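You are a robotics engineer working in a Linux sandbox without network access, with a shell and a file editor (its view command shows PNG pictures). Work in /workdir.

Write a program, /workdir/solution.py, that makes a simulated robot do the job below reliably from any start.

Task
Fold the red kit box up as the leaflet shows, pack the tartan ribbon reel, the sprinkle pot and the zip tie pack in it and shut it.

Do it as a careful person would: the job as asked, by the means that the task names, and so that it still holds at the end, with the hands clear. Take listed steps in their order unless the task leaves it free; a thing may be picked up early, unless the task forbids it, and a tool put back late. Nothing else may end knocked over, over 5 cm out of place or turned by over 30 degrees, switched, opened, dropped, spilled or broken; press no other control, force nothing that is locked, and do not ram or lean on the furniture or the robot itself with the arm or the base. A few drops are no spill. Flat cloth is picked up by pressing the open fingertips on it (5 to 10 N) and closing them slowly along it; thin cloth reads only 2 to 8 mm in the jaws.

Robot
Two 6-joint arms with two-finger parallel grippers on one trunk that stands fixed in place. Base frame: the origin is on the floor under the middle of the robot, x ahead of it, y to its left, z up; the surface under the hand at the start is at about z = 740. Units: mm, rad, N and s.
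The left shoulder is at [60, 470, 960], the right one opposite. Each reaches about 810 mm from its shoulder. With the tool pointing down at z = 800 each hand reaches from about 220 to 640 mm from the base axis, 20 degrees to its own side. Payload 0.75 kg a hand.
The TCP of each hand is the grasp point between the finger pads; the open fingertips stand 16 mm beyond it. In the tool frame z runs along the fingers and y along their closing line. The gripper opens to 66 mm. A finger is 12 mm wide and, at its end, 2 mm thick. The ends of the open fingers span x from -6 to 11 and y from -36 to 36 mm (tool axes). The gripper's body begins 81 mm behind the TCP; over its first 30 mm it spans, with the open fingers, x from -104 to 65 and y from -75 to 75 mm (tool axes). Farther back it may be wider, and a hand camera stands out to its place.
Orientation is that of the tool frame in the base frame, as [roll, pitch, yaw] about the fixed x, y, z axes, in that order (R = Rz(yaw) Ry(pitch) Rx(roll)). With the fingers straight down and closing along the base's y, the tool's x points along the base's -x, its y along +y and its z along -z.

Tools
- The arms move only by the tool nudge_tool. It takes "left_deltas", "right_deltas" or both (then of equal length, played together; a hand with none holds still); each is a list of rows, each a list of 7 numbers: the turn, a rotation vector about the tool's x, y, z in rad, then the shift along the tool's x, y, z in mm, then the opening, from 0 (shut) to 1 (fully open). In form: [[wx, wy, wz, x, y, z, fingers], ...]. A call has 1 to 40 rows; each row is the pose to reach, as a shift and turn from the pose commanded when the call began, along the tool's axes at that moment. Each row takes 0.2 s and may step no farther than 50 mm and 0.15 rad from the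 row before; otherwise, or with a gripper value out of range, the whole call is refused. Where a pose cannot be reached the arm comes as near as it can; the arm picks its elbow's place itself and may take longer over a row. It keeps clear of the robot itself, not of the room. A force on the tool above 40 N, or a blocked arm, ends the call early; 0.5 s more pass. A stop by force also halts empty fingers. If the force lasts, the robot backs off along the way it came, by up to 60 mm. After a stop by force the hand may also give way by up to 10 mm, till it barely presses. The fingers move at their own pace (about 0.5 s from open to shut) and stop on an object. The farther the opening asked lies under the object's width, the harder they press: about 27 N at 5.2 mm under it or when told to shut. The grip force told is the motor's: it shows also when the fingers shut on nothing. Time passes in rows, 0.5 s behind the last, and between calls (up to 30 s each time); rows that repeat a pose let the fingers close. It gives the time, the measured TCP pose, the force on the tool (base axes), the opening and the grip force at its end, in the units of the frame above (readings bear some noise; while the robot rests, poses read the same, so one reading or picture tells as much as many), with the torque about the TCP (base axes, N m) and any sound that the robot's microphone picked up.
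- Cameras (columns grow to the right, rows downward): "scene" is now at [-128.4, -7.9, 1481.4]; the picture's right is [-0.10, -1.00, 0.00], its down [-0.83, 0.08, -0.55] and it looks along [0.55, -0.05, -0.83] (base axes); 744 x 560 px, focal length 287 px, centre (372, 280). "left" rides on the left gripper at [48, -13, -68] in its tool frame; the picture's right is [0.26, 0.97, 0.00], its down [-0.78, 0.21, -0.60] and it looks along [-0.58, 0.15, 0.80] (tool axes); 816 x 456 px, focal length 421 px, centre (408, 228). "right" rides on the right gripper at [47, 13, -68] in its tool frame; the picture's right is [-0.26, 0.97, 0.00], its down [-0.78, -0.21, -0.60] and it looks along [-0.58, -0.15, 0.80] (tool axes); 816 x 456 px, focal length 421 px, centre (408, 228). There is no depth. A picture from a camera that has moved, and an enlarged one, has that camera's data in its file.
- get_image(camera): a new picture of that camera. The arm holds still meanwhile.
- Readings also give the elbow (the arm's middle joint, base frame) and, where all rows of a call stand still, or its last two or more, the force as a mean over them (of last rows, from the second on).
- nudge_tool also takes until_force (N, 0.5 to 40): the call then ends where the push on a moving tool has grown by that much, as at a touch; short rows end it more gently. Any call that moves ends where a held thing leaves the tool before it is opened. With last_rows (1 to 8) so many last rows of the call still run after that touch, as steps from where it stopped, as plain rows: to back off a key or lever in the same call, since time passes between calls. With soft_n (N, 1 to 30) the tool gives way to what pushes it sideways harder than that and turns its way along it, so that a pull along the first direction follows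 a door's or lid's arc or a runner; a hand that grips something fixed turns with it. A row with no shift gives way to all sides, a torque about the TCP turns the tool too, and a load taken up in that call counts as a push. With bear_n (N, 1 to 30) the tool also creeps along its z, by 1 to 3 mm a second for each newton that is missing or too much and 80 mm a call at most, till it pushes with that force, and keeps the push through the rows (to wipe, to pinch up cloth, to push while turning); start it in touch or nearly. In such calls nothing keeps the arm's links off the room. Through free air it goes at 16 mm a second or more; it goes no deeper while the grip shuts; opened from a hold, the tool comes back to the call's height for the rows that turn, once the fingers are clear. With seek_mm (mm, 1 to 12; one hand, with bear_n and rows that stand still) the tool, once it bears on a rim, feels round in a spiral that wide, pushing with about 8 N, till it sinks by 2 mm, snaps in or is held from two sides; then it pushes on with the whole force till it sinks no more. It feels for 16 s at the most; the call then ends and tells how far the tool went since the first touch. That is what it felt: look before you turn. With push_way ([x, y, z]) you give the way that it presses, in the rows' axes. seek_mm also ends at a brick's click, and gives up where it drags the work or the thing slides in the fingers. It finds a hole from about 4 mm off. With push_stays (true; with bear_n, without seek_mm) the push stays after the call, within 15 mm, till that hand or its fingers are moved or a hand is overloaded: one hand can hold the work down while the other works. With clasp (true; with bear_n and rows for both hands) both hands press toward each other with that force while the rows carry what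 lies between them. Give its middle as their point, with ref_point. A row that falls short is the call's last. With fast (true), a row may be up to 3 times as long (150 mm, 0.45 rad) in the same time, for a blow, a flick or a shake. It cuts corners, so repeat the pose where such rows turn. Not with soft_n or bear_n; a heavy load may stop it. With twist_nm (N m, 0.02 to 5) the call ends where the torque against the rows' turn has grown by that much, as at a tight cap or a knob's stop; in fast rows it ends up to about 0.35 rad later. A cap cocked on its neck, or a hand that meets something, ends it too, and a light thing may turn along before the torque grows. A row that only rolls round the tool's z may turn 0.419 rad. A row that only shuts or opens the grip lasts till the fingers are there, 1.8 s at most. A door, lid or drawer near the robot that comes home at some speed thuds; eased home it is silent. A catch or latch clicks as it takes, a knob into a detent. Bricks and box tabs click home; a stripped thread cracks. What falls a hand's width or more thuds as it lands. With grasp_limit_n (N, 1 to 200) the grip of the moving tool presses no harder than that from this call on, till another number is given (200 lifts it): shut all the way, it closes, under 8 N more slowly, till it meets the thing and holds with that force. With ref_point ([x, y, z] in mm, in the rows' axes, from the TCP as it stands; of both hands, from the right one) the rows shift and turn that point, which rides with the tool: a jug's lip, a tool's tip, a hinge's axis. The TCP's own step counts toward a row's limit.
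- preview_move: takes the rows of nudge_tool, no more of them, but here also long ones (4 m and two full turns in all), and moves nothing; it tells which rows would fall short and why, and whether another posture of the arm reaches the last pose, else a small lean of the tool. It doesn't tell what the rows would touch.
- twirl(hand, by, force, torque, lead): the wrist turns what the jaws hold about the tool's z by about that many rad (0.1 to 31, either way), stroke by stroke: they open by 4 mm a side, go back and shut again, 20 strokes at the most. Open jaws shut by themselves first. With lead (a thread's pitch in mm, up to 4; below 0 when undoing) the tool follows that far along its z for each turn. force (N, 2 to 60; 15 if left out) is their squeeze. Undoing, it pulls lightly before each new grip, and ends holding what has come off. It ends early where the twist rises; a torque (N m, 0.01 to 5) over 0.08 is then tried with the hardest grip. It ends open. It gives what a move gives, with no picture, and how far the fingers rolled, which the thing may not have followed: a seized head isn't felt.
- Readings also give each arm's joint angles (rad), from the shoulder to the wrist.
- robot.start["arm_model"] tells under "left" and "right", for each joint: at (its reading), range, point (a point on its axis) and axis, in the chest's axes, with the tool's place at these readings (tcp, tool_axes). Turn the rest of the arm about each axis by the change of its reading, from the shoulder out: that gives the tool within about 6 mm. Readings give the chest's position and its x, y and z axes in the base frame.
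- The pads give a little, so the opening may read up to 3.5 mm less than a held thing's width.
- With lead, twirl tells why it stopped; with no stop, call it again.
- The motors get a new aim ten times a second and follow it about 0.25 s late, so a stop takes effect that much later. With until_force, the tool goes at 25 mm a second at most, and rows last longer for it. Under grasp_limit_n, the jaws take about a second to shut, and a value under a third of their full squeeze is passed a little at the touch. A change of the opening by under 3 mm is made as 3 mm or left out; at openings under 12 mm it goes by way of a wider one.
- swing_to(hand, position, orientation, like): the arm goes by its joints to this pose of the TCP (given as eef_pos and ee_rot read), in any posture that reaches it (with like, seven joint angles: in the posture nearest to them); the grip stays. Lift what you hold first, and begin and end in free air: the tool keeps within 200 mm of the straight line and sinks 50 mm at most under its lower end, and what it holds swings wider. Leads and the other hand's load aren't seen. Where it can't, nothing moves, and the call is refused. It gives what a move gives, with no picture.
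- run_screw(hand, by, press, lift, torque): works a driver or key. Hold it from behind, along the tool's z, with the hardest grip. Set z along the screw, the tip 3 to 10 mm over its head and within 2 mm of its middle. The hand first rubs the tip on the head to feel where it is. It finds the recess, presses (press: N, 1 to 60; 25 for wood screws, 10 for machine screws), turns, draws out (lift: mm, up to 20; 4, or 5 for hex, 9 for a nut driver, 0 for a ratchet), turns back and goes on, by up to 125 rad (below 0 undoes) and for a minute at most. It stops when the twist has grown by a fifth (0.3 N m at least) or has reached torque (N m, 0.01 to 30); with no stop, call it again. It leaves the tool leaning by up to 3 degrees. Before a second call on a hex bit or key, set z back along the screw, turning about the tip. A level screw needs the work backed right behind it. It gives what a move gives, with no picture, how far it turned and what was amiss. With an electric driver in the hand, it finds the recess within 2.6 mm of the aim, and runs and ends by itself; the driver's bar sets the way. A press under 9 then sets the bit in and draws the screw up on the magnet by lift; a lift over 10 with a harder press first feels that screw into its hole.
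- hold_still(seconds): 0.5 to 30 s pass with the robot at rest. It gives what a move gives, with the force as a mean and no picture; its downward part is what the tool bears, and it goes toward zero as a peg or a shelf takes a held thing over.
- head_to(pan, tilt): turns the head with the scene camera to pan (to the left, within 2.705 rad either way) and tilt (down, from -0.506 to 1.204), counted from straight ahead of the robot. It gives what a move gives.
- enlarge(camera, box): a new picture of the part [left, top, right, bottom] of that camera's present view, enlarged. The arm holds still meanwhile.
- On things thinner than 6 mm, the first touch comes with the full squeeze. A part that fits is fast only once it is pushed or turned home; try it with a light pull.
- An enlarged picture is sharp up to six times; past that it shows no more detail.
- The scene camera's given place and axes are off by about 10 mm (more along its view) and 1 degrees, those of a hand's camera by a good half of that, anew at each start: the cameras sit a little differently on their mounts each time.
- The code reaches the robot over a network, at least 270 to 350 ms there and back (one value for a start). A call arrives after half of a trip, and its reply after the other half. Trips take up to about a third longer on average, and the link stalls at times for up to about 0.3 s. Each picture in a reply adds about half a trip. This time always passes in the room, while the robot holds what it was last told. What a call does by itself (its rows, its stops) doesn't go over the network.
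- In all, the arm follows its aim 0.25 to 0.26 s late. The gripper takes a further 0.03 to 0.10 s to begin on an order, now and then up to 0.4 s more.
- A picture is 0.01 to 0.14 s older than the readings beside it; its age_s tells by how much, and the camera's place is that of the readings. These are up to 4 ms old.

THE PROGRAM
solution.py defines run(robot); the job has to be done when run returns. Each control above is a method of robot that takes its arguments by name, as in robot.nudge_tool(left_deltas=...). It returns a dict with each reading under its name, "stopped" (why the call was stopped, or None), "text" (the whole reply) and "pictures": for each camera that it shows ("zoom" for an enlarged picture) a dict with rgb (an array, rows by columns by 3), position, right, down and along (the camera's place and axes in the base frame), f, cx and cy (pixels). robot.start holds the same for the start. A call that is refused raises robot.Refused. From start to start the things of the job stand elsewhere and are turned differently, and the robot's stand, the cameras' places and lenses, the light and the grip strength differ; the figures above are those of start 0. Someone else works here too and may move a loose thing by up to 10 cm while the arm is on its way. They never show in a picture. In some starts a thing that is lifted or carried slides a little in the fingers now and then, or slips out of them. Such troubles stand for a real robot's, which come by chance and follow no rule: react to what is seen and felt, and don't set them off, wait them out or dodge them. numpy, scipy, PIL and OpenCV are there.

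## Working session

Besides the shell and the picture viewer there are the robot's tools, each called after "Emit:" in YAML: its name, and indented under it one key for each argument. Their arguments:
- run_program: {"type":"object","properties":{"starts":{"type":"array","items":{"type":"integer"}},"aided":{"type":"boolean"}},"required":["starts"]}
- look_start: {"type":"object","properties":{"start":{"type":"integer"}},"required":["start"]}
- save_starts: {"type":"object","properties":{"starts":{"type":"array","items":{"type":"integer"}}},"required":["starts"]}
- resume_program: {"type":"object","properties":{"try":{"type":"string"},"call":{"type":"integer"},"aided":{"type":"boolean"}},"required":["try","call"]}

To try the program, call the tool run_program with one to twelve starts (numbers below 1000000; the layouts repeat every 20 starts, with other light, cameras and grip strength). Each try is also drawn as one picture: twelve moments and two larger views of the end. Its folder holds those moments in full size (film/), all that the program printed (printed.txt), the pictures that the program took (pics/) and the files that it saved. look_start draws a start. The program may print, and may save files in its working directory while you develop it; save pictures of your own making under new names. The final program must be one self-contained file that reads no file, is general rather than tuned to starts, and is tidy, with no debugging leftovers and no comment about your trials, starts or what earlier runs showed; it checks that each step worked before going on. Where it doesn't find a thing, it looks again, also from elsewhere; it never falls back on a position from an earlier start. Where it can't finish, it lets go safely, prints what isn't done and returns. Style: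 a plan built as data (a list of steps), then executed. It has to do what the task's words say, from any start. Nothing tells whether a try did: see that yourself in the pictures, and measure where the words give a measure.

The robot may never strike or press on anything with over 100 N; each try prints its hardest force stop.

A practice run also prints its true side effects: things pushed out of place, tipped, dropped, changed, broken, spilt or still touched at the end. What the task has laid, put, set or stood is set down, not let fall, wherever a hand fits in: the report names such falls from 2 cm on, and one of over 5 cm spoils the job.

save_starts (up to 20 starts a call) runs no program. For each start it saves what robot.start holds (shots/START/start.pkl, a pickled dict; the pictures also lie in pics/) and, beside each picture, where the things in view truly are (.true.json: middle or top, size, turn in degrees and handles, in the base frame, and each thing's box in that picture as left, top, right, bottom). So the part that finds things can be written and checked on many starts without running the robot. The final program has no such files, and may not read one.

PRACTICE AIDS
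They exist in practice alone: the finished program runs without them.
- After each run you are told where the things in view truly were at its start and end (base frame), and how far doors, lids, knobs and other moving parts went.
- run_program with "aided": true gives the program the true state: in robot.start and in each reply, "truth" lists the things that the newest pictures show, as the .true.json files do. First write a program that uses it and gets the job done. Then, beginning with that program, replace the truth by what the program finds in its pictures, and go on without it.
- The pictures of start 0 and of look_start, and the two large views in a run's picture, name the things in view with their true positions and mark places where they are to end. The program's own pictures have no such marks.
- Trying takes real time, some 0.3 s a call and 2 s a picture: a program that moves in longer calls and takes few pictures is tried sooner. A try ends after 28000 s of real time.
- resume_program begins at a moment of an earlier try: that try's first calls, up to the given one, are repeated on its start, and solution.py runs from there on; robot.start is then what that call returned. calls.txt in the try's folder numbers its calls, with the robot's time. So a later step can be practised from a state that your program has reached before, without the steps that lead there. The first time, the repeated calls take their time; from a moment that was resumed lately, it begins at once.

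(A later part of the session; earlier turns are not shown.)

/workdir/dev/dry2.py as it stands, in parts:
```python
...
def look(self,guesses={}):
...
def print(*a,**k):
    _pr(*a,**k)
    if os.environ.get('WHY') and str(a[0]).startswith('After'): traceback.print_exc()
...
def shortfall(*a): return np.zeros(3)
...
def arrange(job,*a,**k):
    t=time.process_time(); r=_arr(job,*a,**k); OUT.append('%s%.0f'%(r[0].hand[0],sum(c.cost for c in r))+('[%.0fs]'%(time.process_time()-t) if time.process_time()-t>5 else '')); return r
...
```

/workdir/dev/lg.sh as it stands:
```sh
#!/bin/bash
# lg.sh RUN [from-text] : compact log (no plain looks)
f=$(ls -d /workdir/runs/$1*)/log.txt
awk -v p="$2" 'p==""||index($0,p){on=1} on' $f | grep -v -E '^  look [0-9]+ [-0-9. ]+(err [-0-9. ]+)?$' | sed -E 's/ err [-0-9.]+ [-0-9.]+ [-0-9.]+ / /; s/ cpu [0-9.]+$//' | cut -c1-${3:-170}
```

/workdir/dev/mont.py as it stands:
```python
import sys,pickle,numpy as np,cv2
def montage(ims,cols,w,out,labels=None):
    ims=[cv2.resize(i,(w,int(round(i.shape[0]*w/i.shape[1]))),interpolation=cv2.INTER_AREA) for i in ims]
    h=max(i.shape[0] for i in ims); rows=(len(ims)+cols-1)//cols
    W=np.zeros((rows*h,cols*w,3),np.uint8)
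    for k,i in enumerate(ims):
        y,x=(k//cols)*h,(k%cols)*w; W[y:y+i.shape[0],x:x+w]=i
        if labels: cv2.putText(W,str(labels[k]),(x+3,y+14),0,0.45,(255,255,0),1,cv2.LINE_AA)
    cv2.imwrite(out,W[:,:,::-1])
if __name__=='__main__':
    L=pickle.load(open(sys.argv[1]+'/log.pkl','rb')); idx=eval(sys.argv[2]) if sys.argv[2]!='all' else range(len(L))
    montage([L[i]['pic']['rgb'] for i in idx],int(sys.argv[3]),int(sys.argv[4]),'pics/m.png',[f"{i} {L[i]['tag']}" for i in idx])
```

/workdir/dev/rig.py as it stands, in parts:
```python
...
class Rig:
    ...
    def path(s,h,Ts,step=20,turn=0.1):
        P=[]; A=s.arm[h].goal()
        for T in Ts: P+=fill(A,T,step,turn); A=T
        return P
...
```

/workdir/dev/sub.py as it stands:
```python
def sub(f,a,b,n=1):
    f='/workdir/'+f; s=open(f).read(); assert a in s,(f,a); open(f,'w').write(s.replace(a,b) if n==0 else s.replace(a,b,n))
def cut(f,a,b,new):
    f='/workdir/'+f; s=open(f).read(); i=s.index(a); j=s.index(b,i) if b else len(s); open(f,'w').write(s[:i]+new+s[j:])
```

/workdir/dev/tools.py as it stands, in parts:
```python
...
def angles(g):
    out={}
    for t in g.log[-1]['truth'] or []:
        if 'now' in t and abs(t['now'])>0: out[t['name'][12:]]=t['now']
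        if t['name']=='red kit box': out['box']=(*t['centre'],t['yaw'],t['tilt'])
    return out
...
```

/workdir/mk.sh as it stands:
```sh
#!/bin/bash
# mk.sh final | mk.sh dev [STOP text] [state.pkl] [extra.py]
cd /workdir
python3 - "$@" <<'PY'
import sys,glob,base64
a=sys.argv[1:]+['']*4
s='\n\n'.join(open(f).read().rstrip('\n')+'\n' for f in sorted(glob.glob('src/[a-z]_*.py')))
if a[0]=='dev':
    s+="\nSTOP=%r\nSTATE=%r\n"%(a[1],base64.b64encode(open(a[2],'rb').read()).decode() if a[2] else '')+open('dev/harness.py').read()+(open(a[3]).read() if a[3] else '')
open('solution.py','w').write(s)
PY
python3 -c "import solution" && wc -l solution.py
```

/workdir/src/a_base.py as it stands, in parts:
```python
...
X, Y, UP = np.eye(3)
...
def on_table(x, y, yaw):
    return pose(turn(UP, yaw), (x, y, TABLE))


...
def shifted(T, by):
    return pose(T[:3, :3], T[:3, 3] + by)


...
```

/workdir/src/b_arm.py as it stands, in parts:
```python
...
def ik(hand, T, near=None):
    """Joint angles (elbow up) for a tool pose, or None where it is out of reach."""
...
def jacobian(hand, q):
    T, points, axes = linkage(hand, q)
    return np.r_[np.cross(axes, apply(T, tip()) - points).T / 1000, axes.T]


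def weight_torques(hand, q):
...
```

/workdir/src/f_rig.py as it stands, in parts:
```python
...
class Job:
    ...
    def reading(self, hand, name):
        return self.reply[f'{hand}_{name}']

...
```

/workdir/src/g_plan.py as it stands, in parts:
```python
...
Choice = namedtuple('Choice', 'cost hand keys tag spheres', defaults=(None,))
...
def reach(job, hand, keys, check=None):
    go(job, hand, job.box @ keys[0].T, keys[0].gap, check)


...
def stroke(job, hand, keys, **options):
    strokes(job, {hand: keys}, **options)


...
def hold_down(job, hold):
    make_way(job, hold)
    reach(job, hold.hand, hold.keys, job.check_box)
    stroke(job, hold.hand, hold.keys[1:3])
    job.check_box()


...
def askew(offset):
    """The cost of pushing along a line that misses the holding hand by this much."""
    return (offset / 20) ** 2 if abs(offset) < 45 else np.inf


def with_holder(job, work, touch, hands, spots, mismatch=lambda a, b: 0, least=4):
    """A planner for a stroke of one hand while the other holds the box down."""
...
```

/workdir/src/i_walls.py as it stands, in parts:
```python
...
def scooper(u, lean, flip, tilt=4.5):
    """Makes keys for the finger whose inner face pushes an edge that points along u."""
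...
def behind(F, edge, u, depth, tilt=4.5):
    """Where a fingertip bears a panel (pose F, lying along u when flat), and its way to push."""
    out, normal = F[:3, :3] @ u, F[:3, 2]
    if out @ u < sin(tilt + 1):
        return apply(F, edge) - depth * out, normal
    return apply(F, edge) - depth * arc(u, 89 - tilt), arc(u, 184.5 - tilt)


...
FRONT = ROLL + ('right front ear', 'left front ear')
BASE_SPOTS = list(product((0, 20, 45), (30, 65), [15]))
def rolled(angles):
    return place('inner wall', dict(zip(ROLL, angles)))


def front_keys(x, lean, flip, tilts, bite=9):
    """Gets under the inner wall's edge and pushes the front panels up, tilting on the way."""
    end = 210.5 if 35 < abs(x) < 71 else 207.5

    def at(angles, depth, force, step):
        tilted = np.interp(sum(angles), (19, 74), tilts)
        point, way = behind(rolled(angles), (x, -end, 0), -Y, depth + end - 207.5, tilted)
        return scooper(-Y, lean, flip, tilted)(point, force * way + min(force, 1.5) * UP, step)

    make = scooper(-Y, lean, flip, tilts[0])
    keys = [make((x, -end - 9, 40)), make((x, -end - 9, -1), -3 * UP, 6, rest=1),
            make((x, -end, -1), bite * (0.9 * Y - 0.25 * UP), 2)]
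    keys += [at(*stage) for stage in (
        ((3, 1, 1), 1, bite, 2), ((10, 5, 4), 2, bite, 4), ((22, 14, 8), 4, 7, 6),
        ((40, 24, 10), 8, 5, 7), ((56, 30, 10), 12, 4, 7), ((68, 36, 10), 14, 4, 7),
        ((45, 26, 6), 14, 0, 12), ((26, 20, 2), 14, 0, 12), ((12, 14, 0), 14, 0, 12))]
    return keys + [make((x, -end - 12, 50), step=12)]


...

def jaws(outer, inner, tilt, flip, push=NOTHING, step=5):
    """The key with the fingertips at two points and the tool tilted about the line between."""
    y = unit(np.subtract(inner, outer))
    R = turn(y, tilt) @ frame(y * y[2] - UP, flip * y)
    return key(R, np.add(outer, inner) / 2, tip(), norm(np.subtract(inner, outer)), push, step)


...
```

```bash
cd /workdir && for s in 80 83 84 85 86 89 92 97; do echo $s; bash dev/lg.sh 083_start$s "RAISE THE FRONT" 150 | sed '/TUCK/,$d'; done; cat src/c_box.py | head -50
```

```text
80
RAISE THE FRONT WALL try 0 call 202 t 551
  plan 202 l 1.1 20 r 0.1 (20,65)
  look 212 373 -65 180.0 fw=-1/-0 wt=4/4 lfe?99/87
  look 216 374 -66 179.9 fw=36/35 wt=6/9 lfe?99/88
  look 217 374 -66 179.9 fw=36/35 wt=6/9 lfe?99/88
83
RAISE THE FRONT WALL try 0 call 178 t 493
  slide 178 344 -149 179.9 -> 360 -162 179.9 ['r(0,30)']
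  plan 188 l 3.6 0 r 0.2 (0,65)
  look 197 362 -163 178.8 fw=-2/-0 wt?0/4
  look 201 363 -164 178.7 fw=34/34 wt=10/8
  look 202 363 -164 178.7 fw=33/34 wt?10/8
84
RAISE THE FRONT WALL try 0 call 193 t 518
  plan 193 l 2.4 0 r 0.2 (0,65)
  look 203 344 -151 180.7 fw?0/33 wt?0/6
  look 207 344 -152 180.5 fw=35/35 wt?0/6
  look 208 344 -152 180.4 fw=35/35 wt?0/6
85
RAISE THE FRONT WALL try 0 call 250 t 665
  plan 250 l 3.5 0 r 0.4 (0,65)
  look 260 384 -126 180.0 fw=-2/-0 wt=6/5
  look 264 385 -127 179.9 fw=32/34 wt?6/10
  look 265 385 -127 179.9 fw=32/34 wt?6/10
86
RAISE THE FRONT WALL try 0 call 179 t 479
  plan 179 l 2.4 20 r 0.9 (20,65)
  look 189 356 -138 180.1 fw=-0/0 wt?0/4
  look 193 355 -138 180.1 fw?-0/34 wt?0/9
  look 197 355 -138 180.1 fw?-0/34 wt?0/9
  look 198 355 -138 180.1 fw?-0/34 wt?0/9
  look 200 355 -138 180.1 fw=37/34 wt?0/9
89
RAISE THE FRONT WALL try 0 call 216 t 569
  plan 216 l 2.0 20 r 0.3 (20,65)
  look 226 385 -115 179.4 fw=-1/0 wt?0/6 lfe=105/100
  look 230 386 -115 179.1 fw=34/34 wt?0/10 lfe=105/99
  look 231 386 -115 179.1 fw?34/34 wt?0/10 lfe=105/99
  look 233 386 -115 179.1 fw=34/34 wt=10/10 lfe=105/99
92
RAISE THE FRONT WALL try 0 call 193 t 504
  slide 193 378 -224 172.1 -> 360 -222 180.0 ['l(55,-180)', 'r(-55,230)']
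  plan 207 l 4.3 20 r 1.4 (20,65)
  look 216 364 -222 178.8 fw=-1/-0 wt=3/2
  look 220 364 -222 178.5 fw?-1/34 wt?3/6
  look 224 364 -223 178.1 fw?-1/33 wt?3/6
  look 225 364 -223 178.2 fw?-1/33 wt?3/6
  look 227 364 -223 178.1 fw=32/33 wt=10/6
97
RAISE THE FRONT WALL try 0 call 195 t 531
  slide 195 341 -114 181.3 -> 360 -126 181.3 ['r(0,30)']
  plan 205 l 1.9 20 r 0.5 (20,65)
  look 214 360 -126 180.5 fw=-0/-0 wt?0/2
  look 218 361 -127 180.3 fw?-0/35 wt?0/8
  look 222 361 -127 180.2 fw=36/35 wt?0/8
  look 223 362 -127 180.2 fw?36/35 wt?0/8
  look 225 362 -127 180.2 fw=35/35 wt=9/8
# ---------------------------------------------------------------------------- the box
# The box frame has its origin under the middle of the base, y toward the lid and x toward
# the right side. Panels are given as they lie in the flat blank; 0 degrees is flat.

CARD = 3.0
Panel = namedtuple('Panel', 'parent hinge way outline')


def box_panels():
    def across(parent, y, way, half):
        return Panel(parent, (0, y, CARD / 2), way * Y, half + [(-a, b) for a, b in half[::-1]])

    panels = {
        'base': across(None, 0, 0, [(96.4, -101.7), (96.4, 101.7)]),
        'front wall': across('base', -101.7, -1, [(97.5, -152.6), (97.5, -101.7)]),
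        'wall top': across('front wall', -152.6, -1, [(93, -159.5), (93, -152.6)]),
        'inner wall': across('wall top', -159.5, -1, [
            (35, -207.5), (37, -210.5), (69, -210.5), (71, -207.5), (90.3, -207.5), (93, -159.5)]),
        'back wall': across('base', 101.7, 1, [(96, 101.7), (96, 152.7)]),
        'lid': across('back wall', 152.7, 1, [(92, 152.7), (92, 346)]),
        'flap': across('lid', 346, 1, [(86.5, 346), (75.5, 389)])}
    for side, s in (('right', 1), ('left', -1)):
        for name, parent, hinge, way, outline in (
                ('side', 'base', (96.4, 0), s * X,
                 [(96.4, -98.3), (146.6, -98.3), (146.6, 98.3), (96.4, 98.3)]),
                ('front ear', f'{side} side', (121, -98.3), -Y,
                 [(99.4, -157.3), (134.5, -157.3), (144.3, -138), (144.3, -98.3), (99.4, -98.3)]),
                ('back ear', f'{side} side', (121, 98.3), Y,
                 [(99.4, 98.3), (144.5, 98.3), (144.5, 137), (135, 156.3), (99.4, 156.3)]),
                ('wing', 'lid', (92, 250), s * X,
                 [(92, 158.5), (100, 160), (109, 166), (117.5, 176), (126, 189.5), (134.5, 206),
                  (134.5, 322.5), (92, 338.5)])):
            panels[f'{side} {name}'] = Panel(parent, (s * hinge[0], hinge[1], CARD / 2), way,
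                                             [(s * x, y) for x, y in outline][::s])
    return panels


PANELS = box_panels()
NAMES = list(PANELS)
HINGES = NAMES[1:]
FLAT = dict.fromkeys(HINGES, 0.0)
CORNERS = {name: np.c_[p.outline, np.zeros(len(p.outline))] for name, p in PANELS.items()}
ROLL = ('front wall', 'wall top', 'inner wall')
BACK = ('back wall', 'lid', 'flap')
WINGS = ('right wing', 'left wing')


def carries(hinge, name):
    """Whether a panel moves with a hinge."""
    return name == hinge or name is not None and carries(hinge, PANELS[name].parent)
```

```bash
cd /workdir && cat dev/sub.py && python3 - <<'E'
import sys; sys.path.insert(0,'dev')
from sub import *
cut('src/i_walls.py','def front_keys','def jaws','''def front_strokes(x, lean, flip, tilts, force=11):
    """The strokes that come up to the inner wall's edge, pry it up and push the front panels over.

    tilts gives the tool's first and last.
    """
    end, make = 210.5 if 35 < abs(x) < 71 else 207.5, scooper(-Y, lean, flip, tilts[0])

    def at(angles, depth, push, step):
        tilt = np.interp(sum(angles), (19, 74), tilts)
        point, way = behind(rolled(angles), (x, -end, 0), -Y, depth + end - 207.5, tilt)
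        return scooper(-Y, lean, flip, tilt)(point, push * way + min(push, 1.5) * UP, step)

    come = [make((x, -end - 9, 40)), make((x, -end - 9, -1), -3 * UP, 6, rest=1),
            make((x, -end, -1), force * (0.9 * Y - 0.25 * UP), 2)]
    pry = [at(angles, depth, force, 3) for angles, depth in (
        ((2, 1, 1), 1), ((5, 4, 3), 1), ((8, 7, 5), 2), ((13, 11, 6), 3), ((22, 14, 8), 4))]
    over = [at(*stage) for stage in (
        ((40, 24, 10), 8, 5, 7), ((56, 30, 10), 12, 4, 7), ((68, 36, 10), 14, 4, 7),
        ((45, 26, 6), 14, 0, 12), ((26, 20, 2), 14, 0, 12), ((12, 14, 0), 14, 0, 12))]
    return come, pry, over + [make((x, -end - 12, 50), step=12)]


def scoop_front(job, tag):
    """Between the keys of the prying, the force on the jaws tells how hard the finger bears."""
    (come, pry, over), force = front_strokes(*tag), 11
    reach(job, 'left', come)
    stroke(job, 'left', come[1:], braced=True)
    for n in range(len(pry)):
        force += np.clip(8.5 - 1.4 * job.reading('left', 'grasp_force'), -3, 3 - n / 2)
        k, lag = front_strokes(*tag, force)[1][n], max(0, shortfall(job, 'left')[2])
        stroke(job, 'left', [k._replace(T=shifted(k.T, lag * UP))], braced=True)
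    stroke(job, 'left', over, braced=True)


def front_is_up(job):
    return job.angles['front wall'] + job.angles['wall top'] > 20


def raise_front(job):
    work = [Choice((lean / 4) ** 2 + (x / 60) ** 2 + tilts[1] / 30, 'left',
                   sum(front_strokes(x, lean, flip, tilts), []), (x, lean, flip, tilts))
            for x, lean, flip, tilts in product((-20, 0, 20, 53), (0, 4, 8), (1, -1),
                                                ((4.5, 4.5), (4.5, 22), (20, 38)))]
    planner = with_holder(job, work, FRONT, ['right'], [(x, y, 19) for x, y, _ in BASE_SPOTS],
                          lambda tag, spot: askew(tag[0] - spot[0]))
    work, hold = arrange(job, (350, -90), planner)
    hold_down(job, hold)
    for _ in range(3):
        scoop_front(job, work.tag)
        job.look({'front wall': (0, 45), 'wall top': (0, 24)})
        if front_is_up(job):
            break


''')
E
ls runs/083_start88/state_* runs/083_start99/state_*; ./mk.sh dev "tuck" runs/083_start88/state_240.pkl
```

```text
def sub(f,a,b,n=1):
    f='/workdir/'+f; s=open(f).read(); assert a in s,(f,a); open(f,'w').write(s.replace(a,b) if n==0 else s.replace(a,b,n))
def cut(f,a,b,new):
    f='/workdir/'+f; s=open(f).read(); i=s.index(a); j=s.index(b,i) if b else len(s); open(f,'w').write(s[:i]+new+s[j:])
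runs/083_start88/state_0.pkl
runs/083_start88/state_125.pkl
runs/083_start88/state_135.pkl
runs/083_start88/state_156.pkl
runs/083_start88/state_174.pkl
runs/083_start88/state_204.pkl
runs/083_start88/state_240.pkl
runs/083_start88/state_267.pkl
runs/083_start88/state_294.pkl
runs/083_start88/state_321.pkl
runs/083_start88/state_59.pkl
runs/083_start88/state_91.pkl
runs/083_start99/state_0.pkl
runs/083_start99/state_111.pkl
runs/083_start99/state_141.pkl
runs/083_start99/state_168.pkl
runs/083_start99/state_192.pkl
runs/083_start99/state_213.pkl
runs/083_start99/state_224.pkl
runs/083_start99/state_255.pkl
runs/083_start99/state_274.pkl
runs/083_start99/state_293.pkl
runs/083_start99/state_312.pkl
runs/083_start99/state_331.pkl
runs/083_start99/state_336.pkl
runs/083_start99/state_374.pkl
runs/083_start99/state_397.pkl
runs/083_start99/state_408.pkl
runs/083_start99/state_418.pkl
runs/083_start99/state_429.pkl
runs/083_start99/state_437.pkl
runs/083_start99/state_462.pkl
runs/083_start99/state_474.pkl
runs/083_start99/state_486.pkl
runs/083_start99/state_59.pkl
runs/083_start99/state_91.pkl
2359 solution.py
```

Emit:
resume_program:
  try: "083_start88"
  call: 240
  aided: true

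```text
start 88: the program ran to its end; ended at 894 s after 102 calls; force stops 5, the hardest at 40 N; side effects: none; picture: runs/086_start88/film.png
truly, at the start (base frame, mm): red kit box middle [327.0, -245.0, 741.0], turned -177.0 degrees; tartan ribbon reel middle [508.0, 108.0, 756.0], turned 100.0 degrees; red kit box inside top [328.0, -247.0, 743.0], turned -177.0 degrees; sprinkle pot middle [424.0, 93.0, 757.0], turned 100.0 degrees; zip tie pack middle [340.0, 78.0, 754.0], turned 100.0 degrees; red kit box left side middle [449.0, -238.0, 741.0], turned to 0.0 degrees (shut 90.0, open 0.0); red kit box front wall middle [321.0, -118.0, 741.0], turned to -0.0 degrees (shut 90.0, open 0.0); red kit box left front ear middle [442.0, -111.0, 741.0], turned to -0.0 degrees (shut 90.0, open 0.0); red kit box wall top middle [319.0, -89.0, 741.0], turned to -0.0 degrees (shut 90.0, open 0.0); red kit box inner wall middle [317.0, -61.0, 741.0], turned to 0.0 degrees (shut 90.0, open 0.0); red kit box back wall middle [334.0, -372.0, 741.0], turned to -0.0 degrees (shut 90.0, open 0.0); red kit box right side middle [205.0, -252.0, 741.0], turned to 0.0 degrees (shut 90.0, open 0.0); trims tray middle [419.0, 92.0, 746.0], turned 100.0 degrees; red kit box left back ear middle [456.0, -365.0, 741.0], turned to 0.0 degrees (shut 90.0, open 0.0); leaflet middle [652.0, -277.0, 873.0], turned -84.0 degrees; red kit box right back ear middle [213.0, -378.0, 741.0], turned to 0.0 degrees (shut 90.0, open 0.0)
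truly, at the end (base frame, mm): red kit box middle [361.0, -266.0, 742.0], turned 180.0 degrees; tartan ribbon reel middle [508.0, 108.0, 756.0], turned 100.0 degrees; red kit box inside top [361.0, -268.0, 743.0], turned 180.0 degrees; sprinkle pot middle [424.0, 93.0, 757.0], turned 100.0 degrees; zip tie pack middle [340.0, 78.0, 754.0], turned 100.0 degrees; red kit box lid middle [360.0, -515.0, 741.0], turned to -0.0 degrees (shut 90.0, open 0.0); red kit box lid flap middle [360.0, -633.0, 742.0], turned to 0.0 degrees (shut 90.0, open 0.0); red kit box right lid wing middle [248.0, -518.0, 742.0], turned to 0.1 degrees (shut 90.0, open 0.0); red kit box left lid wing middle [472.0, -519.0, 742.0], turned to 0.1 degrees (shut 90.0, open 0.0); red kit box right back ear middle [291.0, -367.0, 769.0], turned to 84.5 degrees (shut 90.0, open 0.0); red kit box back wall middle [361.0, -393.0, 742.0], turned to 0.0 degrees (shut 90.0, open 0.0); red kit box left back ear middle [428.0, -366.0, 766.0], turned to 87.8 degrees (shut 90.0, open 0.0); towel middle [430.0, 283.0, 761.0], its own corners [[564.0, 297.0, 742.0], [491.0, 345.0, 741.0], [295.0, 219.0, 763.0], [421.0, 298.0, 783.0]], 21% lying open; red kit box right side middle [263.0, -266.0, 767.0], turned to 86.8 degrees (shut 90.0, open 0.0); red t-shirt middle [474.0, -853.0, 772.0], its own corners (two of the hem, then the upper outer ends) [[470.0, -774.0, 741.0], [478.0, -846.0, 741.0], [376.0, -902.0, 741.0], [551.0, -798.0, 741.0]], the middle of its top edge [451.0, -937.0, 745.0], 21% lying open; red kit box left side middle [457.0, -267.0, 767.0], turned to 91.4 degrees (shut 90.0, open 0.0)
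truly, parts that move: red kit box left side turns from 90 (shut) to 0 (open) degrees: 0 at the start, 0 to 91.5 on the way, 91.4 at the end; red kit box front wall turns from 90 (shut) to 0 (open) degrees: -0 at the start, -0 to 4.7 on the way, 0.6 at the end; red kit box left front ear turns from 90 (shut) to 0 (open) degrees: -0 at the start, -0 to 84.5 on the way, 84.4 at the end; red kit box wall top turns from 90 (shut) to 0 (open) degrees: -0 at the start, -0.6 to 5.4 on the way, 1.5 at the end; red kit box inner wall turns from 90 (shut) to 0 (open) degrees: 0 at the start, -0.7 to 4.7 on the way, 1 at the end; red kit box back wall turns from 90 (shut) to 0 (open) degrees: -0 at the start, -0 to -0 on the way, 0 at the end; red kit box right side turns from 90 (shut) to 0 (open) degrees: 0 at the start, 0 to 86.8 on the way, 86.8 at the end; red kit box left back ear turns from 90 (shut) to 0 (open) degrees: 0 at the start, 0 to 87.9 on the way, 87.8 at the end
Trying to raise the front wall: a move ended early (stopped in row 4 (left hand): the force on the tool passed its limit at 40 N (the readings are from after the stop); the commanded pose is now the measured one).
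Trying to raise the front wall: a move ended early (stopped in row 3 (left hand): the force on the tool passed its limit at 40 N (the readings are from after the stop); the commanded pose is now the measured one).
Trying to raise the front wall: a move ended early (stopped in row 3 (left hand): the force on the tool passed its limit at 40 N (the readings are from after the stop); the commanded pose is now the measured one).
Trying to raise the front wall: a move ended early (stopped in row 3 (left hand): the force on the tool passed its limit at 40 N (the readings are from after the stop); the commanded pose is now the measured one).
Trying to raise the front wall: a move ended early (stopped in row 2 (right hand): the force on the tool passed its limit at 40 N (the readings are from after the stop); the commanded pose is now the measured one).
NOT DONE raise the front wall
```

```bash
cd /workdir && grep -v '^ *!!' runs/086_start88/detail.txt | cut -c1-150 | sed -n 1,48p
```

```text
RAISE THE FRONT WALL try 0 call 240 t 628
  slide 240 360 -244 175.9 -> 350 -258 180.0 ['l(55,-180)', 'r(-55,230)']
241 nudg t632 | r6 at 20 24 30 short -1 1 -1 push 0 0 0 F 2 1 -8 gap 60 grip 0.1
242 nudg t636 | l13 at 53 -175 24 short -0 -1 -0 push 0 0 0 F -2 4 4 gap 0 grip 19.3
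243 nudg t640 | r18 at -57 233 84 short -1 1 1 push 0 0 0 F 9 -0 0 gap 0 grip 19.7
  look 244 360 -245 175.9 err -2.6 -2.6 -0.4 lbe?101/88
245 nudg t642 | r3 at -57 233 22 short -2 -0 1 push 0 0 0 F -1 -0 4 gap 0 grip 19.4
246 nudg t644 | l6 at 53 -176 4 short -1 0 1 push 0 0 -11 F -1 -0 17 gap 0 grip 19.6 | r6 at -58 234 3 short -1 -0 0 push 0 0 -11 F -5 -2 21 gap 0 gri
247 nudg t646 | l3 at 59 -168 4 short 15 10 0 push 0 0 -11 F 0 -16 16 gap 0 grip 19.3 | r3 at -64 239 4 short -2 3 0 push 0 0 -11 F 11 -4 18 gap 0 gri
  look 248 359 -251 177.5 err -2.5 -2.5 -0.4 lbe?101/88
249 nudg t647 | l2 at 68 -167 4 short 17 10 0 push 0 0 -11 F -2 -16 15 gap 0 grip 20.1 | r2 at -61 238 3 short -1 3 0 push 0 0 -11 F 6 -4 20 gap 0 gri
  look 250 354 -257 179.3 err -2.6 -2.4 -0.4 lbe?101/88
251 nudg t649 | l1 at 68 -170 4 short 13 7 0 push 0 0 -11 F -9 6 10 gap 0 grip 19.5 | r1 at -57 236 4 short -1 1 -0 push 0 0 -11 F -10 -2 2 gap 0 grip
  look 252 348 -261 180.4 err -2.5 -2.4 -0.4 lbe?101/88
253 nudg t652 | l7 at 60 -176 27 short -1 1 2 push 0 0 0 F -3 8 -6 gap 0 grip 19.4 | r7 at -58 233 29 short 0 1 -1 push 0 0 0 F -1 1 -7 gap 0 grip 19.
  plan 253 l 4.1 (20,0,-1,(20,38)) r 2.2 (20,30) cpu 3.2
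254 nudg t657 | r19 at 17 26 86 short 1 -0 -1 push 0 0 0 F -9 -4 -3 gap 60 grip 0.2
  look 255 347 -260 180.5 err -3.0 -2.2 -0.4 lbe?101/88
256 nudg t659 | r3 at 17 26 24 short -1 0 -1 push 0 0 0 F -2 -2 5 gap 60 grip 0.0
257 nudg t661 | r8 at 19 27 3 short -2 -1 1 push 0 0 -19 F -4 -2 18 gap 60 grip 0.8
  look 258 348 -260 180.5 err -2.9 -1.9 -0.4 lbe?101/88
259 nudg t668 | l25 at 19 -186 51 short 1 -1 -0 push 0 0 0 F 2 -2 2 gap 62 grip 0.2 | r0 at 19 27 3 short -2 -1 1 push 0 0 -19 F -3 -0 20 gap 60 grip 
260 nudg t671 | l13 at 23 -177 11 short -3 -2 -1 push -0 10 -3 F 6 -20 8 gap 63 grip 4.1 | r13 at 19 27 3 short -2 -1 1 push 0 -6 -19 F -1 7 24 gap 60
261 nudg t673 | l2 at 22 -175 15 short -2 -3 -0 push -0 13 5 F 2 -18 -6 gap 66 grip 8.5 | r2 at 19 27 3 short -2 -1 1 push 0 -8 -19 F 2 11 23 gap 61 g
262 nudg t674 | l4 at 22 -176 17 short -2 -1 8 push 0 10 4 F -2 -7 -11 gap 64 grip 5.6 | r4 at 19 27 3 short -1 -1 1 push -0 -6 -19 F 1 9 27 gap 61 gr
263 nudg t676 | l6 at 22 -176 21 short -2 1 21 push -0 11 5 F -11 10 -16 gap 64 grip 4.7 | r6 at 19 27 3 short -1 -1 1 push 0 -7 -19 F 1 8 24 gap 60 g
   # 264 ['stopped in row 4 (left hand): the force on the tool passed its limit at 40 N (the readings are from after the stop); the commanded pose is 
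264 nudg t678 | l9 at 22 -176 20 short -2 6 49 push -0 12 6 F -2 3 0 gap 66 grip 0.1 | r9 at 19 28 3 short -1 -2 1 push 0 -7 -19 F 2 1 5 gap 60 grip 0
265 nudg t681 | l9 at 19 -187 77 short 3 -3 -14 push 0 0 0 F -8 15 -4 gap 66 grip 0.0
266 nudg t684 | r9 at 21 33 52 short 3 2 -4 push 0 0 0 F -7 -5 -6 gap 66 grip 0.0
267 nudg t690 | l29 at 14 -741 246 short -1 1 -1 push 0 0 0 F -10 -1 0 gap 66 grip 0.0
268 swin t691 | l0 at 15 -742 246 short -2 2 -2 push 0 0 0 F -3 -1 -1 gap 66 grip 0.0
269 nudg t698 | r28 at 23 299 247 short -1 0 -3 push 0 0 0 F 1 1 -6 gap 66 grip 0.1
270 swin t699 | r0 at 24 301 248 short -2 -2 -3 push 0 0 0 F -0 2 -3 gap 66 grip 0.1
  look 271 350 -261 180.3 err -2.9 -2.1 -0.4 fw=-0/1 wt=3/1 lbe?101/88
RAISE THE FRONT WALL try 1 call 271 t 699
  plan 271 l 4.0 (20,0,-1,(20,38)) r 2.1 (20,30) cpu 0.4
272 nudg t706 | r27 at 18 27 54 short -0 -1 1 push 0 0 0 F -2 -1 5 gap 60 grip 0.1
  look 273 350 -261 180.4 err -2.8 -2.0 -0.5 lbe?101/88
274 nudg t708 | r2 at 18 26 23 short -1 -0 0 push 0 0 0 F -3 -2 4 gap 60 grip 0.1
275 nudg t710 | r8 at 19 27 3 short -1 -1 1 push 0 0 -19 F -7 -3 17 gap 60 grip 0.2
  look 276 350 -261 180.4 err -2.7 -2.0 -0.6 lbe?101/88
277 nudg t717 | l29 at 20 -187 51 short 0 0 -0 push 0 0 0 F -1 -1 4 gap 62 grip 0.1 | r0 at 19 27 3 short -2 -1 1 push 0 0 -19 F -5 -3 20 gap 60 grip 
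278 nudg t721 | l13 at 24 -176 11 short -4 -2 -2 push -0 10 -3 F 9 -25 7 gap 64 grip 5.0 | r13 at 19 27 3 short -2 -1 1 push -0 -6 -19 F -0 8 23 gap 6
279 nudg t722 | l2 at 24 -175 14 short -4 -3 1 push -0 12 5 F 3 -15 -8 gap 65 grip 6.7 | r2 at 19 27 3 short -2 -1 1 push 0 -7 -19 F 1 9 21 gap 60 gri
280 nudg t724 | l4 at 23 -175 17 short -3 -2 9 push -0 11 5 F -2 -6 -10 gap 64 grip 4.8 | r4 at 19 27 3 short -2 -1 1 push 0 -7 -19 F 1 10 22 gap 60 g
281 nudg t726 | l6 at 24 -174 25 short -4 -1 19 push -0 13 5 F -13 13 -13 gap 64 grip 5.2 | r6 at 19 27 3 short -2 -1 1 push 0 -8 -19 F 3 10 22 gap 60
   # 282 ['stopped in row 3 (left hand): the force on the tool passed its limit at 40 N (the readings are from after the stop); the commanded pose is 
```

```bash
cd /workdir && cat dev/ld.py dev/st.py | head -30; cat > /tmp/t1.py <<'E'
import sys; sys.path.insert(0,'/workdir/dev')
from ld import *
np.set_printoptions(suppress=True,precision=2,linewidth=200)
for name,B,x,lean,tl in [('88',(350,-260,180),20,0,(20,38)),('88b',(360,-245,176),20,8,(4.5,38)),('99',(360,-235,180.7),53,4,(4.5,22)),('92',(364,-222,178.8),20,4,(4.5,22)),('83',(362,-163,179),0,4,(4.5,4.5)),('80',(373,-65,180),20,0,(4.5,4.5))]:
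    B=on_table(*B); come,pry,over=front_strokes(x,lean,-1,tl)
    print(name)
    for k in [come[2]]+pry[::2]+over[1:3]:
        q=ik('left',B@k.T)
        if q is None: print('  none'); continue
        print('  ',q,'load',weight_torques('left',q)[1:3],'ext',(jacobian('left',q)[:3].T@(B[:3,:3]@k.push))[1:3])
E
python3 /tmp/t1.py
```

```text
import os,glob,pickle,time,sys,json
os.chdir('/workdir')
for _f in sorted(glob.glob('src/[a-y]_*.py')): exec(compile(open(_f).read(),_f,'exec'))
np.set_printoptions(suppress=True,linewidth=200,precision=2)
sys.path.insert(0,'dev')
from mont import montage
def tname(n): return n[12:].replace('lid flap','flap').replace('lid wing','wing')
def ab(n): return ''.join(w[0] for w in n.split())
def truth_state(truth,A,B):
    A=dict(A); T={tname(t['name']):t for t in truth if t['name'].startswith('red kit box')}
    for n,t in T.items():
        if 'now' in t: A[n]=t['now']
    ns=[n for n in T if n in FLAT and 'wing' not in n and 'ear' not in n]
    P=np.array([apply(place(n,A),PANELS[n].hinge) for n in ns]+[[0,0,1.5]]*('' in T)); Q=np.array([T[n]['pivot'] for n in ns]+([T['']['centre']] if '' in T else []))
    if len(P)>1: B=on_table(*least_squares(lambda x:(apply(on_table(*x),P)-Q)[:,:2].ravel(),[*B[:2,3],heading(B)]).x)
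    return A,B,[n for n in T if n in FLAT]
def draw(v,camera,A,reach=3):
    im=np.uint8(v.rgb).copy(); im[v.hidden>0,2]+=60; e=v.edges(camera,A); _,good,shown=v.profiles(e,reach)
    for p,g,s in zip(e.pixel,good.any(1),shown): cv2.circle(im,(int(p[0]),int(p[1])),1,(0,255,0) if g else (255,255,0) if s else (0,128,255),-1)
    return im
# exec this, then job=state('069_start19',59)
import sys; sys.argv=sys.argv[:1]
exec(open('/workdir/dev/dry2.py').read().split("def look(")[0])
def _fancy(v):
    if isinstance(v,tuple) and len(v)==4 and isinstance(v[0],str): return Block(*v[1:])
    if isinstance(v,dict): return {k:_fancy(x) for k,x in v.items()}
    return v
xyh=lambda B:'%.0f,%.0f,%.0f'%(B[0,3],B[1,3],heading(B)%360)
def state(run,n):
    st=pickle.load(open(f'/workdir/runs/{run}/state_{n}.pkl','rb')); job=Job.__new__(Job); arms=st.pop('arms'); sc=st.pop('scene')
88
   [ 1.06  0.95  1.08  0.23  0.82 -2.22] load [10.46  4.03] ext [-0.13 -1.98]
   [ 1.06  0.94  1.08  0.23  0.83 -2.21] load [10.45  4.05] ext [-4.62 -4.57]
   [ 1.06  0.92  1.06  0.22  0.86 -2.2 ] load [10.46  4.13] ext [-4.49 -4.5 ]
   [ 1.05  0.84  1.14  0.35  0.76 -2.29] load [10.28  4.21] ext [-5.05 -4.85]
   [ 1.07  0.9   0.95  0.45  0.74 -2.32] load [10.79  4.5 ] ext [-1.13 -1.32]
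   [ 1.09  1.01  0.75  0.4   0.82 -2.24] load [11.18  4.6 ] ext [-0.28 -0.67]
88b
   [ 1.1   1.11  0.75 -0.09  1.15 -2.09] load [10.98  4.17] ext [-0.16 -1.64]
   [ 1.1   1.1   0.75 -0.09  1.16 -2.09] load [10.97  4.18] ext [-2.92 -3.25]
   [ 1.1   1.08  0.73 -0.08  1.19 -2.1 ] load [10.97  4.23] ext [-2.82 -3.19]
   [ 1.06  0.87  1.04  0.1   0.87 -2.22] load [10.45  4.26] ext [-4.14 -4.26]
   [ 1.05  0.85  1.05  0.42  0.66 -2.47] load [10.57  4.45] ext [-1.11 -1.32]
   [ 1.07  0.94  0.89  0.37  0.72 -2.39] load [10.94  4.55] ext [-0.26 -0.7 ]
99
   [ 1.14  0.99  0.98 -0.04  1.07 -1.97] load [10.52  3.97] ext [-0.38 -2.19]
   [ 1.14  0.99  0.98 -0.04  1.07 -1.97] load [10.52  3.99] ext [-3.04 -3.77]
   [ 1.14  0.96  0.96 -0.03  1.11 -1.97] load [10.53  4.06] ext [-2.88 -3.67]
   [ 1.14  0.87  1.04  0.03  1.01 -2.02] load [10.34  4.17] ext [-3.41 -4.08]
   [ 1.15  0.95  0.78  0.1   1.03 -2.03] load [10.9   4.48] ext [-1.15 -1.31]
   [ 1.17  1.1   0.48  0.09  1.18 -1.99] load [11.33  4.53] ext [-0.32 -0.64]
92
   [ 1.07  1.03  0.9  -0.02  1.11 -2.09] load [10.69  4.04] ext [-0.24 -1.9 ]
   [ 1.07  1.02  0.9  -0.02  1.12 -2.09] load [10.68  4.05] ext [-2.91 -3.47]
   [ 1.07  1.    0.88 -0.02  1.16 -2.09] load [10.69  4.12] ext [-2.77 -3.39]
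   [ 1.05  0.9   0.97  0.06  1.05 -2.14] load [10.5   4.21] ext [-3.33 -3.81]
   [ 1.08  0.99  0.71  0.15  1.08 -2.15] load [11.01  4.48] ext [-1.13 -1.23]
   [ 1.09  1.19  0.31  0.13  1.27 -2.1 ] load [11.44  4.51] ext [-0.3  -0.52]
83
   [ 0.98  0.87  1.22 -0.02  0.94 -2.17] load [9.93 3.73] ext [-0.26 -2.19]
   [ 0.98  0.86  1.22 -0.02  0.95 -2.17] load [9.91 3.76] ext [-2.75 -3.7 ]
   [ 0.99  0.84  1.2  -0.02  1.   -2.17] load [9.92 3.85] ext [-2.59 -3.61]
   [ 1.    0.83  1.1  -0.02  1.1  -2.15] load [10.08  4.03] ext [-2.35 -3.4 ]
   [ 1.06  1.1   0.46 -0.02  1.47 -2.1 ] load [11.11  4.31] ext [-1.12 -1.08]
  none
80
   [ 0.87  0.65  1.67  0.07  0.76 -2.33] load [8.41 3.11] ext [-0.37 -2.53]
   [ 0.87  0.64  1.67  0.07  0.77 -2.33] load [8.39 3.15] ext [-2.48 -3.85]
   [ 0.87  0.61  1.66  0.07  0.82 -2.32] load [8.36 3.29] ext [-2.33 -3.79]
   [ 0.89  0.58  1.59  0.06  0.91 -2.29] load [8.47 3.54] ext [-2.12 -3.67]
   [ 0.97  0.67  1.29  0.05  1.12 -2.2 ] load [9.35 3.96] ext [-1.   -1.39]
   [ 0.99  0.74  1.17  0.05  1.17 -2.17] load [9.71 4.05] ext [-0.33 -0.92]
```

```bash
cd /workdir && python3 - <<'E'
import sys; sys.path.insert(0,'dev')
from sub import *
f='src/i_walls.py'
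sub(f,"""    tilts gives the tool's first and last.
    \"\"\"
    end, make""","""    The tool's tilt falls from the first of tilts to the second while prying, so that the elbow
    does the lifting; the shoulder of a stretched arm is too weak for it.
    \"\"\"
    end, make""")
sub(f,"np.interp(sum(angles), (19, 74), tilts)","np.interp(sum(angles), (0, 44, 96), tilts)")
sub(f,"""    pry = [at(angles, depth, force, 3) for angles, depth in (
        ((2, 1, 1), 1), ((5, 4, 3), 1), ((8, 7, 5), 2), ((13, 11, 6), 3), ((22, 14, 8), 4))]""",
"""    pry = [at(angles, depth, force, 3) for angles, depth in (
        ((2, 1, 1), 1), ((4, 4, 3), 1), ((7, 7, 5), 2), ((12, 11, 7), 3), ((22, 14, 8), 4))]""")
sub(f,"force += np.clip(8.5 - 1.4 * job.reading('left', 'grasp_force'), -3, 3 - n / 2)","force += np.clip(8.5 - 1.4 * job.reading('left', 'grasp_force'), -3, 3 - n)")
sub(f,"((4.5, 4.5), (4.5, 22), (20, 38))","((22, 14, 22), (30, 20, 36))")
sub(f,"tilts[1] / 30","tilts[2] / 30")
E
sed -i 's/(20,38))/(30,20,36))/; s/(4.5,38)/(30,20,36)/; s/(4.5,22)/(22,14,22)/g; s/(4.5,4.5)/(22,14,22)/g; s/pry\[::2\]+over\[1:3\]/pry+over[:3]/' /tmp/t1.py; python3 /tmp/t1.py | head -42;  ./mk.sh dev "tuck" runs/083_start88/state_240.pkl
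```

```text
88
   [ 1.03  0.87  1.3   0.5   0.58 -2.48] load [10.01  3.84] ext [-0.06 -2.06]
   [ 1.03  0.86  1.28  0.46  0.61 -2.44] load [10.04  3.89] ext [-5.43 -5.09]
   [ 1.04  0.86  1.24  0.4   0.66 -2.37] load [10.1   3.96] ext [-5.23 -4.99]
   [ 1.04  0.86  1.19  0.34  0.72 -2.31] load [10.2   4.04] ext [-5.   -4.86]
   [ 1.06  0.88  1.1   0.27  0.82 -2.23] load [10.37  4.15] ext [-4.69 -4.64]
   [ 1.08  0.93  0.92  0.2   0.98 -2.15] load [10.68  4.3 ] ext [-4.26 -4.25]
   [ 1.08  0.91  0.92  0.31  0.88 -2.21] load [10.73  4.44] ext [-2.43 -2.22]
   [ 1.08  0.93  0.89  0.4   0.8  -2.27] load [10.88  4.52] ext [-1.14 -1.3 ]
   [ 1.1   1.04  0.66  0.35  0.89 -2.19] load [11.28  4.61] ext [-0.28 -0.65]
88b
   [ 1.    0.84  1.36  0.45  0.48 -2.6 ] load [9.85 3.79] ext [ 0.05 -1.91]
   [ 1.    0.83  1.34  0.4   0.51 -2.55] load [9.88 3.83] ext [-5.31 -4.98]
   [ 1.01  0.83  1.31  0.33  0.56 -2.48] load [9.93 3.9 ] ext [-5.11 -4.9 ]
   [ 1.02  0.83  1.27  0.26  0.62 -2.4 ] load [10.01  3.99] ext [-4.9  -4.79]
   [ 1.04  0.84  1.19  0.18  0.71 -2.32] load [10.17  4.1 ] ext [-4.59 -4.6 ]
   [ 1.06  0.87  1.05  0.1   0.86 -2.23] load [10.44  4.26] ext [-4.17 -4.28]
   [ 1.06  0.85  1.04  0.24  0.77 -2.32] load [10.5   4.39] ext [-2.38 -2.24]
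   [ 1.06  0.87  1.    0.36  0.7  -2.41] load [10.66  4.47] ext [-1.11 -1.31]
   [ 1.08  0.96  0.83  0.31  0.77 -2.34] load [11.02  4.57] ext [-0.27 -0.68]
99
   [ 1.09  0.8   1.39  0.2   0.58 -2.2 ] load [9.64 3.72] ext [-0.25 -2.42]
   [ 1.09  0.8   1.37  0.18  0.61 -2.18] load [9.7  3.75] ext [-4.66 -5.01]
   [ 1.1   0.8   1.34  0.15  0.66 -2.15] load [9.74 3.82] ext [-4.47 -4.91]
   [ 1.1   0.8   1.3   0.12  0.72 -2.11] load [9.83 3.9 ] ext [-4.26 -4.78]
   [ 1.12  0.81  1.22  0.08  0.82 -2.07] load [9.98 4.01] ext [-3.96 -4.56]
   [ 1.13  0.85  1.08  0.05  0.96 -2.03] load [10.26  4.16] ext [-3.57 -4.21]
   [ 1.14  0.88  0.93  0.08  1.   -2.03] load [10.58  4.37] ext [-2.39 -2.25]
   [ 1.15  0.95  0.78  0.1   1.03 -2.03] load [10.9   4.48] ext [-1.15 -1.31]
   [ 1.17  1.1   0.48  0.09  1.18 -1.99] load [11.33  4.53] ext [-0.32 -0.64]
92
   [ 1.    0.84  1.32  0.26  0.64 -2.36] load [9.86 3.79] ext [-0.1 -2.1]
   [ 1.    0.83  1.3   0.24  0.67 -2.33] load [9.89 3.83] ext [-4.54 -4.69]
   [ 1.01  0.83  1.27  0.2   0.72 -2.3 ] load [9.93 3.89] ext [-4.36 -4.6 ]
   [ 1.02  0.83  1.23  0.17  0.78 -2.26] load [10.01  3.96] ext [-4.16 -4.47]
   [ 1.03  0.85  1.15  0.12  0.87 -2.21] load [10.16  4.07] ext [-3.87 -4.27]
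   [ 1.05  0.88  1.01  0.08  1.   -2.16] load [10.42  4.2 ] ext [-3.49 -3.94]
   [ 1.06  0.91  0.87  0.12  1.05 -2.15] load [10.7   4.38] ext [-2.37 -2.15]
   [ 1.08  0.99  0.71  0.15  1.08 -2.15] load [11.01  4.48] ext [-1.13 -1.23]
   [ 1.09  1.19  0.31  0.13  1.27 -2.1 ] load [11.44  4.51] ext [-0.3  -0.52]
83
   [ 0.9   0.73  1.53  0.36  0.56 -2.54] load [9.15 3.49] ext [-0.09 -2.17]
2360 solution.py
```

Emit:
resume_program:
  try: "083_start88"
  call: 240
  aided: true

```text
start 88: the program ran to its end; ended at 706 s after 35 calls; force stops 0; side effects: kit box is still touched; picture: runs/087_start88/film.png
truly, at the start (base frame, mm): red kit box middle [327.0, -245.0, 741.0], turned -177.0 degrees; tartan ribbon reel middle [508.0, 108.0, 756.0], turned 100.0 degrees; red kit box inside top [328.0, -247.0, 743.0], turned -177.0 degrees; sprinkle pot middle [424.0, 93.0, 757.0], turned 100.0 degrees; zip tie pack middle [340.0, 78.0, 754.0], turned 100.0 degrees; red kit box left side middle [449.0, -238.0, 741.0], turned to 0.0 degrees (shut 90.0, open 0.0); red kit box front wall middle [321.0, -118.0, 741.0], turned to -0.0 degrees (shut 90.0, open 0.0); red kit box left front ear middle [442.0, -111.0, 741.0], turned to -0.0 degrees (shut 90.0, open 0.0); red kit box wall top middle [319.0, -89.0, 741.0], turned to -0.0 degrees (shut 90.0, open 0.0); red kit box inner wall middle [317.0, -61.0, 741.0], turned to 0.0 degrees (shut 90.0, open 0.0); red kit box back wall middle [334.0, -372.0, 741.0], turned to -0.0 degrees (shut 90.0, open 0.0); red kit box right side middle [205.0, -252.0, 741.0], turned to 0.0 degrees (shut 90.0, open 0.0); trims tray middle [419.0, 92.0, 746.0], turned 100.0 degrees; red kit box left back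 ear middle [456.0, -365.0, 741.0], turned to 0.0 degrees (shut 90.0, open 0.0); leaflet middle [652.0, -277.0, 873.0], turned -84.0 degrees; red kit box right back ear middle [213.0, -378.0, 741.0], turned to 0.0 degrees (shut 90.0, open 0.0)
truly, at the end (base frame, mm): red kit box middle [325.0, -243.0, 741.0], turned -179.0 degrees; tartan ribbon reel middle [508.0, 108.0, 756.0], turned 100.0 degrees; red kit box inside top [325.0, -245.0, 743.0], turned -179.0 degrees; sprinkle pot middle [424.0, 93.0, 757.0], turned 100.0 degrees; zip tie pack middle [340.0, 78.0, 754.0], turned 100.0 degrees; red kit box inner wall middle [323.0, -76.0, 792.0], turned to 1.4 degrees (shut 90.0, open 0.0); red kit box right side middle [227.0, -244.0, 767.0], turned to 86.8 degrees (shut 90.0, open 0.0); red kit box right back ear middle [257.0, -345.0, 769.0], turned to 84.5 degrees (shut 90.0, open 0.0); red kit box wall top middle [323.0, -98.0, 774.0], turned to 1.6 degrees (shut 90.0, open 0.0); red kit box back wall middle [326.0, -371.0, 741.0], turned to 0.0 degrees (shut 90.0, open 0.0); red kit box front wall middle [324.0, -121.0, 757.0], turned to 36.9 degrees (shut 90.0, open 0.0); red kit box right front ear middle [255.0, -144.0, 769.0], turned to 85.7 degrees (shut 90.0, open 0.0); red kit box left side middle [422.0, -242.0, 767.0], turned to 89.5 degrees (shut 90.0, open 0.0); red kit box left front ear middle [391.0, -142.0, 767.0], turned to 85.4 degrees (shut 90.0, open 0.0); trims tray middle [419.0, 92.0, 746.0], turned 100.0 degrees; red kit box lid middle [328.0, -493.0, 741.0], turned to -0.0 degrees (shut 90.0, open 0.0)
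truly, parts that move: red kit box left side turns from 90 (shut) to 0 (open) degrees: 0 at the start, 0 to 91.5 on the way, 89.5 at the end; red kit box front wall turns from 90 (shut) to 0 (open) degrees: -0 at the start, -0 to 40.5 on the way, 36.9 at the end; red kit box left front ear turns from 90 (shut) to 0 (open) degrees: -0 at the start, -0 to 86.1 on the way, 85.4 at the end; red kit box wall top turns from 90 (shut) to 0 (open) degrees: -0 at the start, -0.6 to 8.7 on the way, 1.6 at the end; red kit box inner wall turns from 90 (shut) to 0 (open) degrees: 0 at the start, -0.7 to 7.4 on the way, 1.4 at the end; red kit box back wall turns from 90 (shut) to 0 (open) degrees: -0 at the start, -0 to -0 on the way, 0 at the end; red kit box right side turns from 90 (shut) to 0 (open) degrees: 0 at the start, 0 to 86.8 on the way, 86.8 at the end; red kit box left back ear turns from 90 (shut) to 0 (open) degrees: 0 at the start, 0 to 87.9 on the way, 87.9 at the end
```

```bash
cd /workdir && grep -v '^ *!!' runs/087_start88/detail.txt | cut -c1-130 | sed -n '1,3p;/plan/,$p'
```

```text
RAISE THE FRONT WALL try 0 call 240 t 628
  slide 240 360 -244 175.9 -> 320 -246 180.0 ['l(55,-180)', 'r(-55,230)']
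241 nudg t632 | r6 at 21 25 29 short -2 1 -0 push 0 0 0 F 2 1 -8 gap 60 grip 0.1
  plan 251 l 3.6 (53,0,1,(30,20,36)) r 2.4 (20,30) cpu 2.6
252 nudg t655 | r18 at 17 25 86 short 1 1 -1 push 0 0 0 F -8 -5 -3 gap 60 grip 0.1
  look 253 322 -246 180.0 err -2.7 -2.1 -0.3 lbe?101/88
254 nudg t657 | r3 at 19 26 23 short -2 0 -0 push 0 0 0 F -3 -1 4 gap 60 grip 0.1
255 nudg t660 | r8 at 20 27 3 short -2 -1 1 push 0 0 -19 F -2 -0 19 gap 60 grip 0.4
  look 256 322 -246 180.0 err -2.7 -2.1 -0.3 lbe?101/88
257 nudg t664 | l16 at 52 -193 54 short 1 0 2 push 0 0 0 F -2 4 0 gap 62 grip 0.0 | r0 at 20 26 3 short -2 -1 1 push 0 0 -19 F -1 
258 nudg t668 | l13 at 55 -182 16 short -2 -1 -2 push 0 10 -3 F 8 -26 11 gap 63 grip 4.6 | r13 at 20 27 3 short -2 -1 1 push -0 -6
259 nudg t670 | l2 at 54 -180 18 short -1 -1 -1 push -0 12 7 F 10 -32 3 gap 66 grip 9.2 | r2 at 20 27 3 short -2 -1 1 push -0 -7 -
260 nudg t671 | l3 at 54 -179 24 short -1 -1 1 push -0 9 5 F 4 -17 -6 gap 65 grip 6.6 | r3 at 20 27 3 short -2 -1 1 push -0 -6 -19
261 nudg t673 | l4 at 55 -163 51 short -2 -15 -17 push -0 9 5 F -0 -2 -6 gap 62 grip 0.1 | r4 at 20 27 3 short -2 -1 1 push -0 -5 
262 nudg t674 | l5 at 55 -158 61 short -2 -14 -15 push 0 9 4 F 6 -14 2 gap 62 grip 0.0 | r5 at 20 27 3 short -2 -1 1 push -0 -5 -1
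263 nudg t677 | l8 at 56 -149 76 short -3 -11 -13 push 0 8 4 F 6 -16 2 gap 62 grip 0.0 | r8 at 20 27 3 short -2 -1 1 push -0 -5 -1
264 nudg t684 | l29 at 53 -195 65 short 0 -1 1 push 0 0 0 F -6 12 -4 gap 62 grip 0.1 | r29 at 20 27 3 short -2 -1 1 push 0 0 -19 F
  look 265 323 -246 180.1 err -2.6 -2.0 -0.6 fw=-2/0 wt=4/1 lbe?101/88
266 nudg t686 | l2 at 53 -192 55 short 0 -1 1 push 0 0 0 F 4 -10 4 gap 62 grip 0.0 | r0 at 20 26 3 short -2 -1 1 push 0 0 -19 F -0
267 nudg t689 | l13 at 55 -180 17 short -2 -3 -2 push 0 10 -3 F 6 -19 6 gap 63 grip 2.3 | r13 at 20 26 3 short -2 -1 1 push -0 -6 
268 nudg t690 | l2 at 54 -167 28 short -1 -14 -11 push 0 13 7 F 4 -11 -1 gap 63 grip 1.4 | r2 at 20 26 3 short -2 -1 1 push 0 -8 -
269 nudg t692 | l3 at 55 -160 46 short -2 -20 -21 push -0 15 8 F 1 -2 -8 gap 62 grip 0.6 | r3 at 20 26 3 short -2 -1 1 push 0 -9 -
270 nudg t693 | l4 at 56 -157 55 short -3 -20 -22 push -0 16 8 F 0 -3 -8 gap 62 grip 0.6 | r4 at 20 25 3 short -2 -0 1 push 0 -10 
271 nudg t695 | l5 at 57 -151 70 short -4 -21 -24 push 0 16 7 F 6 -14 0 gap 62 grip 1.0 | r5 at 20 25 3 short -2 -0 1 push 0 -10 -
272 nudg t698 | l8 at 60 -143 84 short -7 -18 -21 push -0 15 6 F 6 -17 -1 gap 62 grip 0.8 | r8 at 20 25 3 short -2 0 1 push 0 -9 -
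273 nudg t704 | l29 at 52 -195 65 short 1 -1 1 push 0 0 0 F -6 13 -4 gap 62 grip 0.0 | r29 at 20 25 3 short -2 0 1 push 0 0 -19 F 
  look 274 323 -246 180.2 err -1.9 -2.4 -0.5 fw=35/37 wt=5/2 lbe?101/88
  look 275 323 -246 180.2 err -1.8 -2.4 -0.5 fw=35/37 wt=5/2 lbe?101/88
STOP 275
END 275 t 704 cpu 4
```

```bash
cd /workdir && python3 - <<'E'
import sys; sys.path.insert(0,'dev')
from sub import *
f='src/i_walls.py'
sub(f,"""        force += np.clip(8.5 - 1.4 * job.reading('left', 'grasp_force'), -3, 3 - n)
""","""        borne = 2 * job.reading('left', 'grasp_force')
        force = force + np.clip(0.7 * (12 - borne), -3, 3 - n) if borne > 4 else 5
""")
E
./mk.sh dev "" runs/083_start85/state_393.pkl
```

```text
2361 solution.py
```

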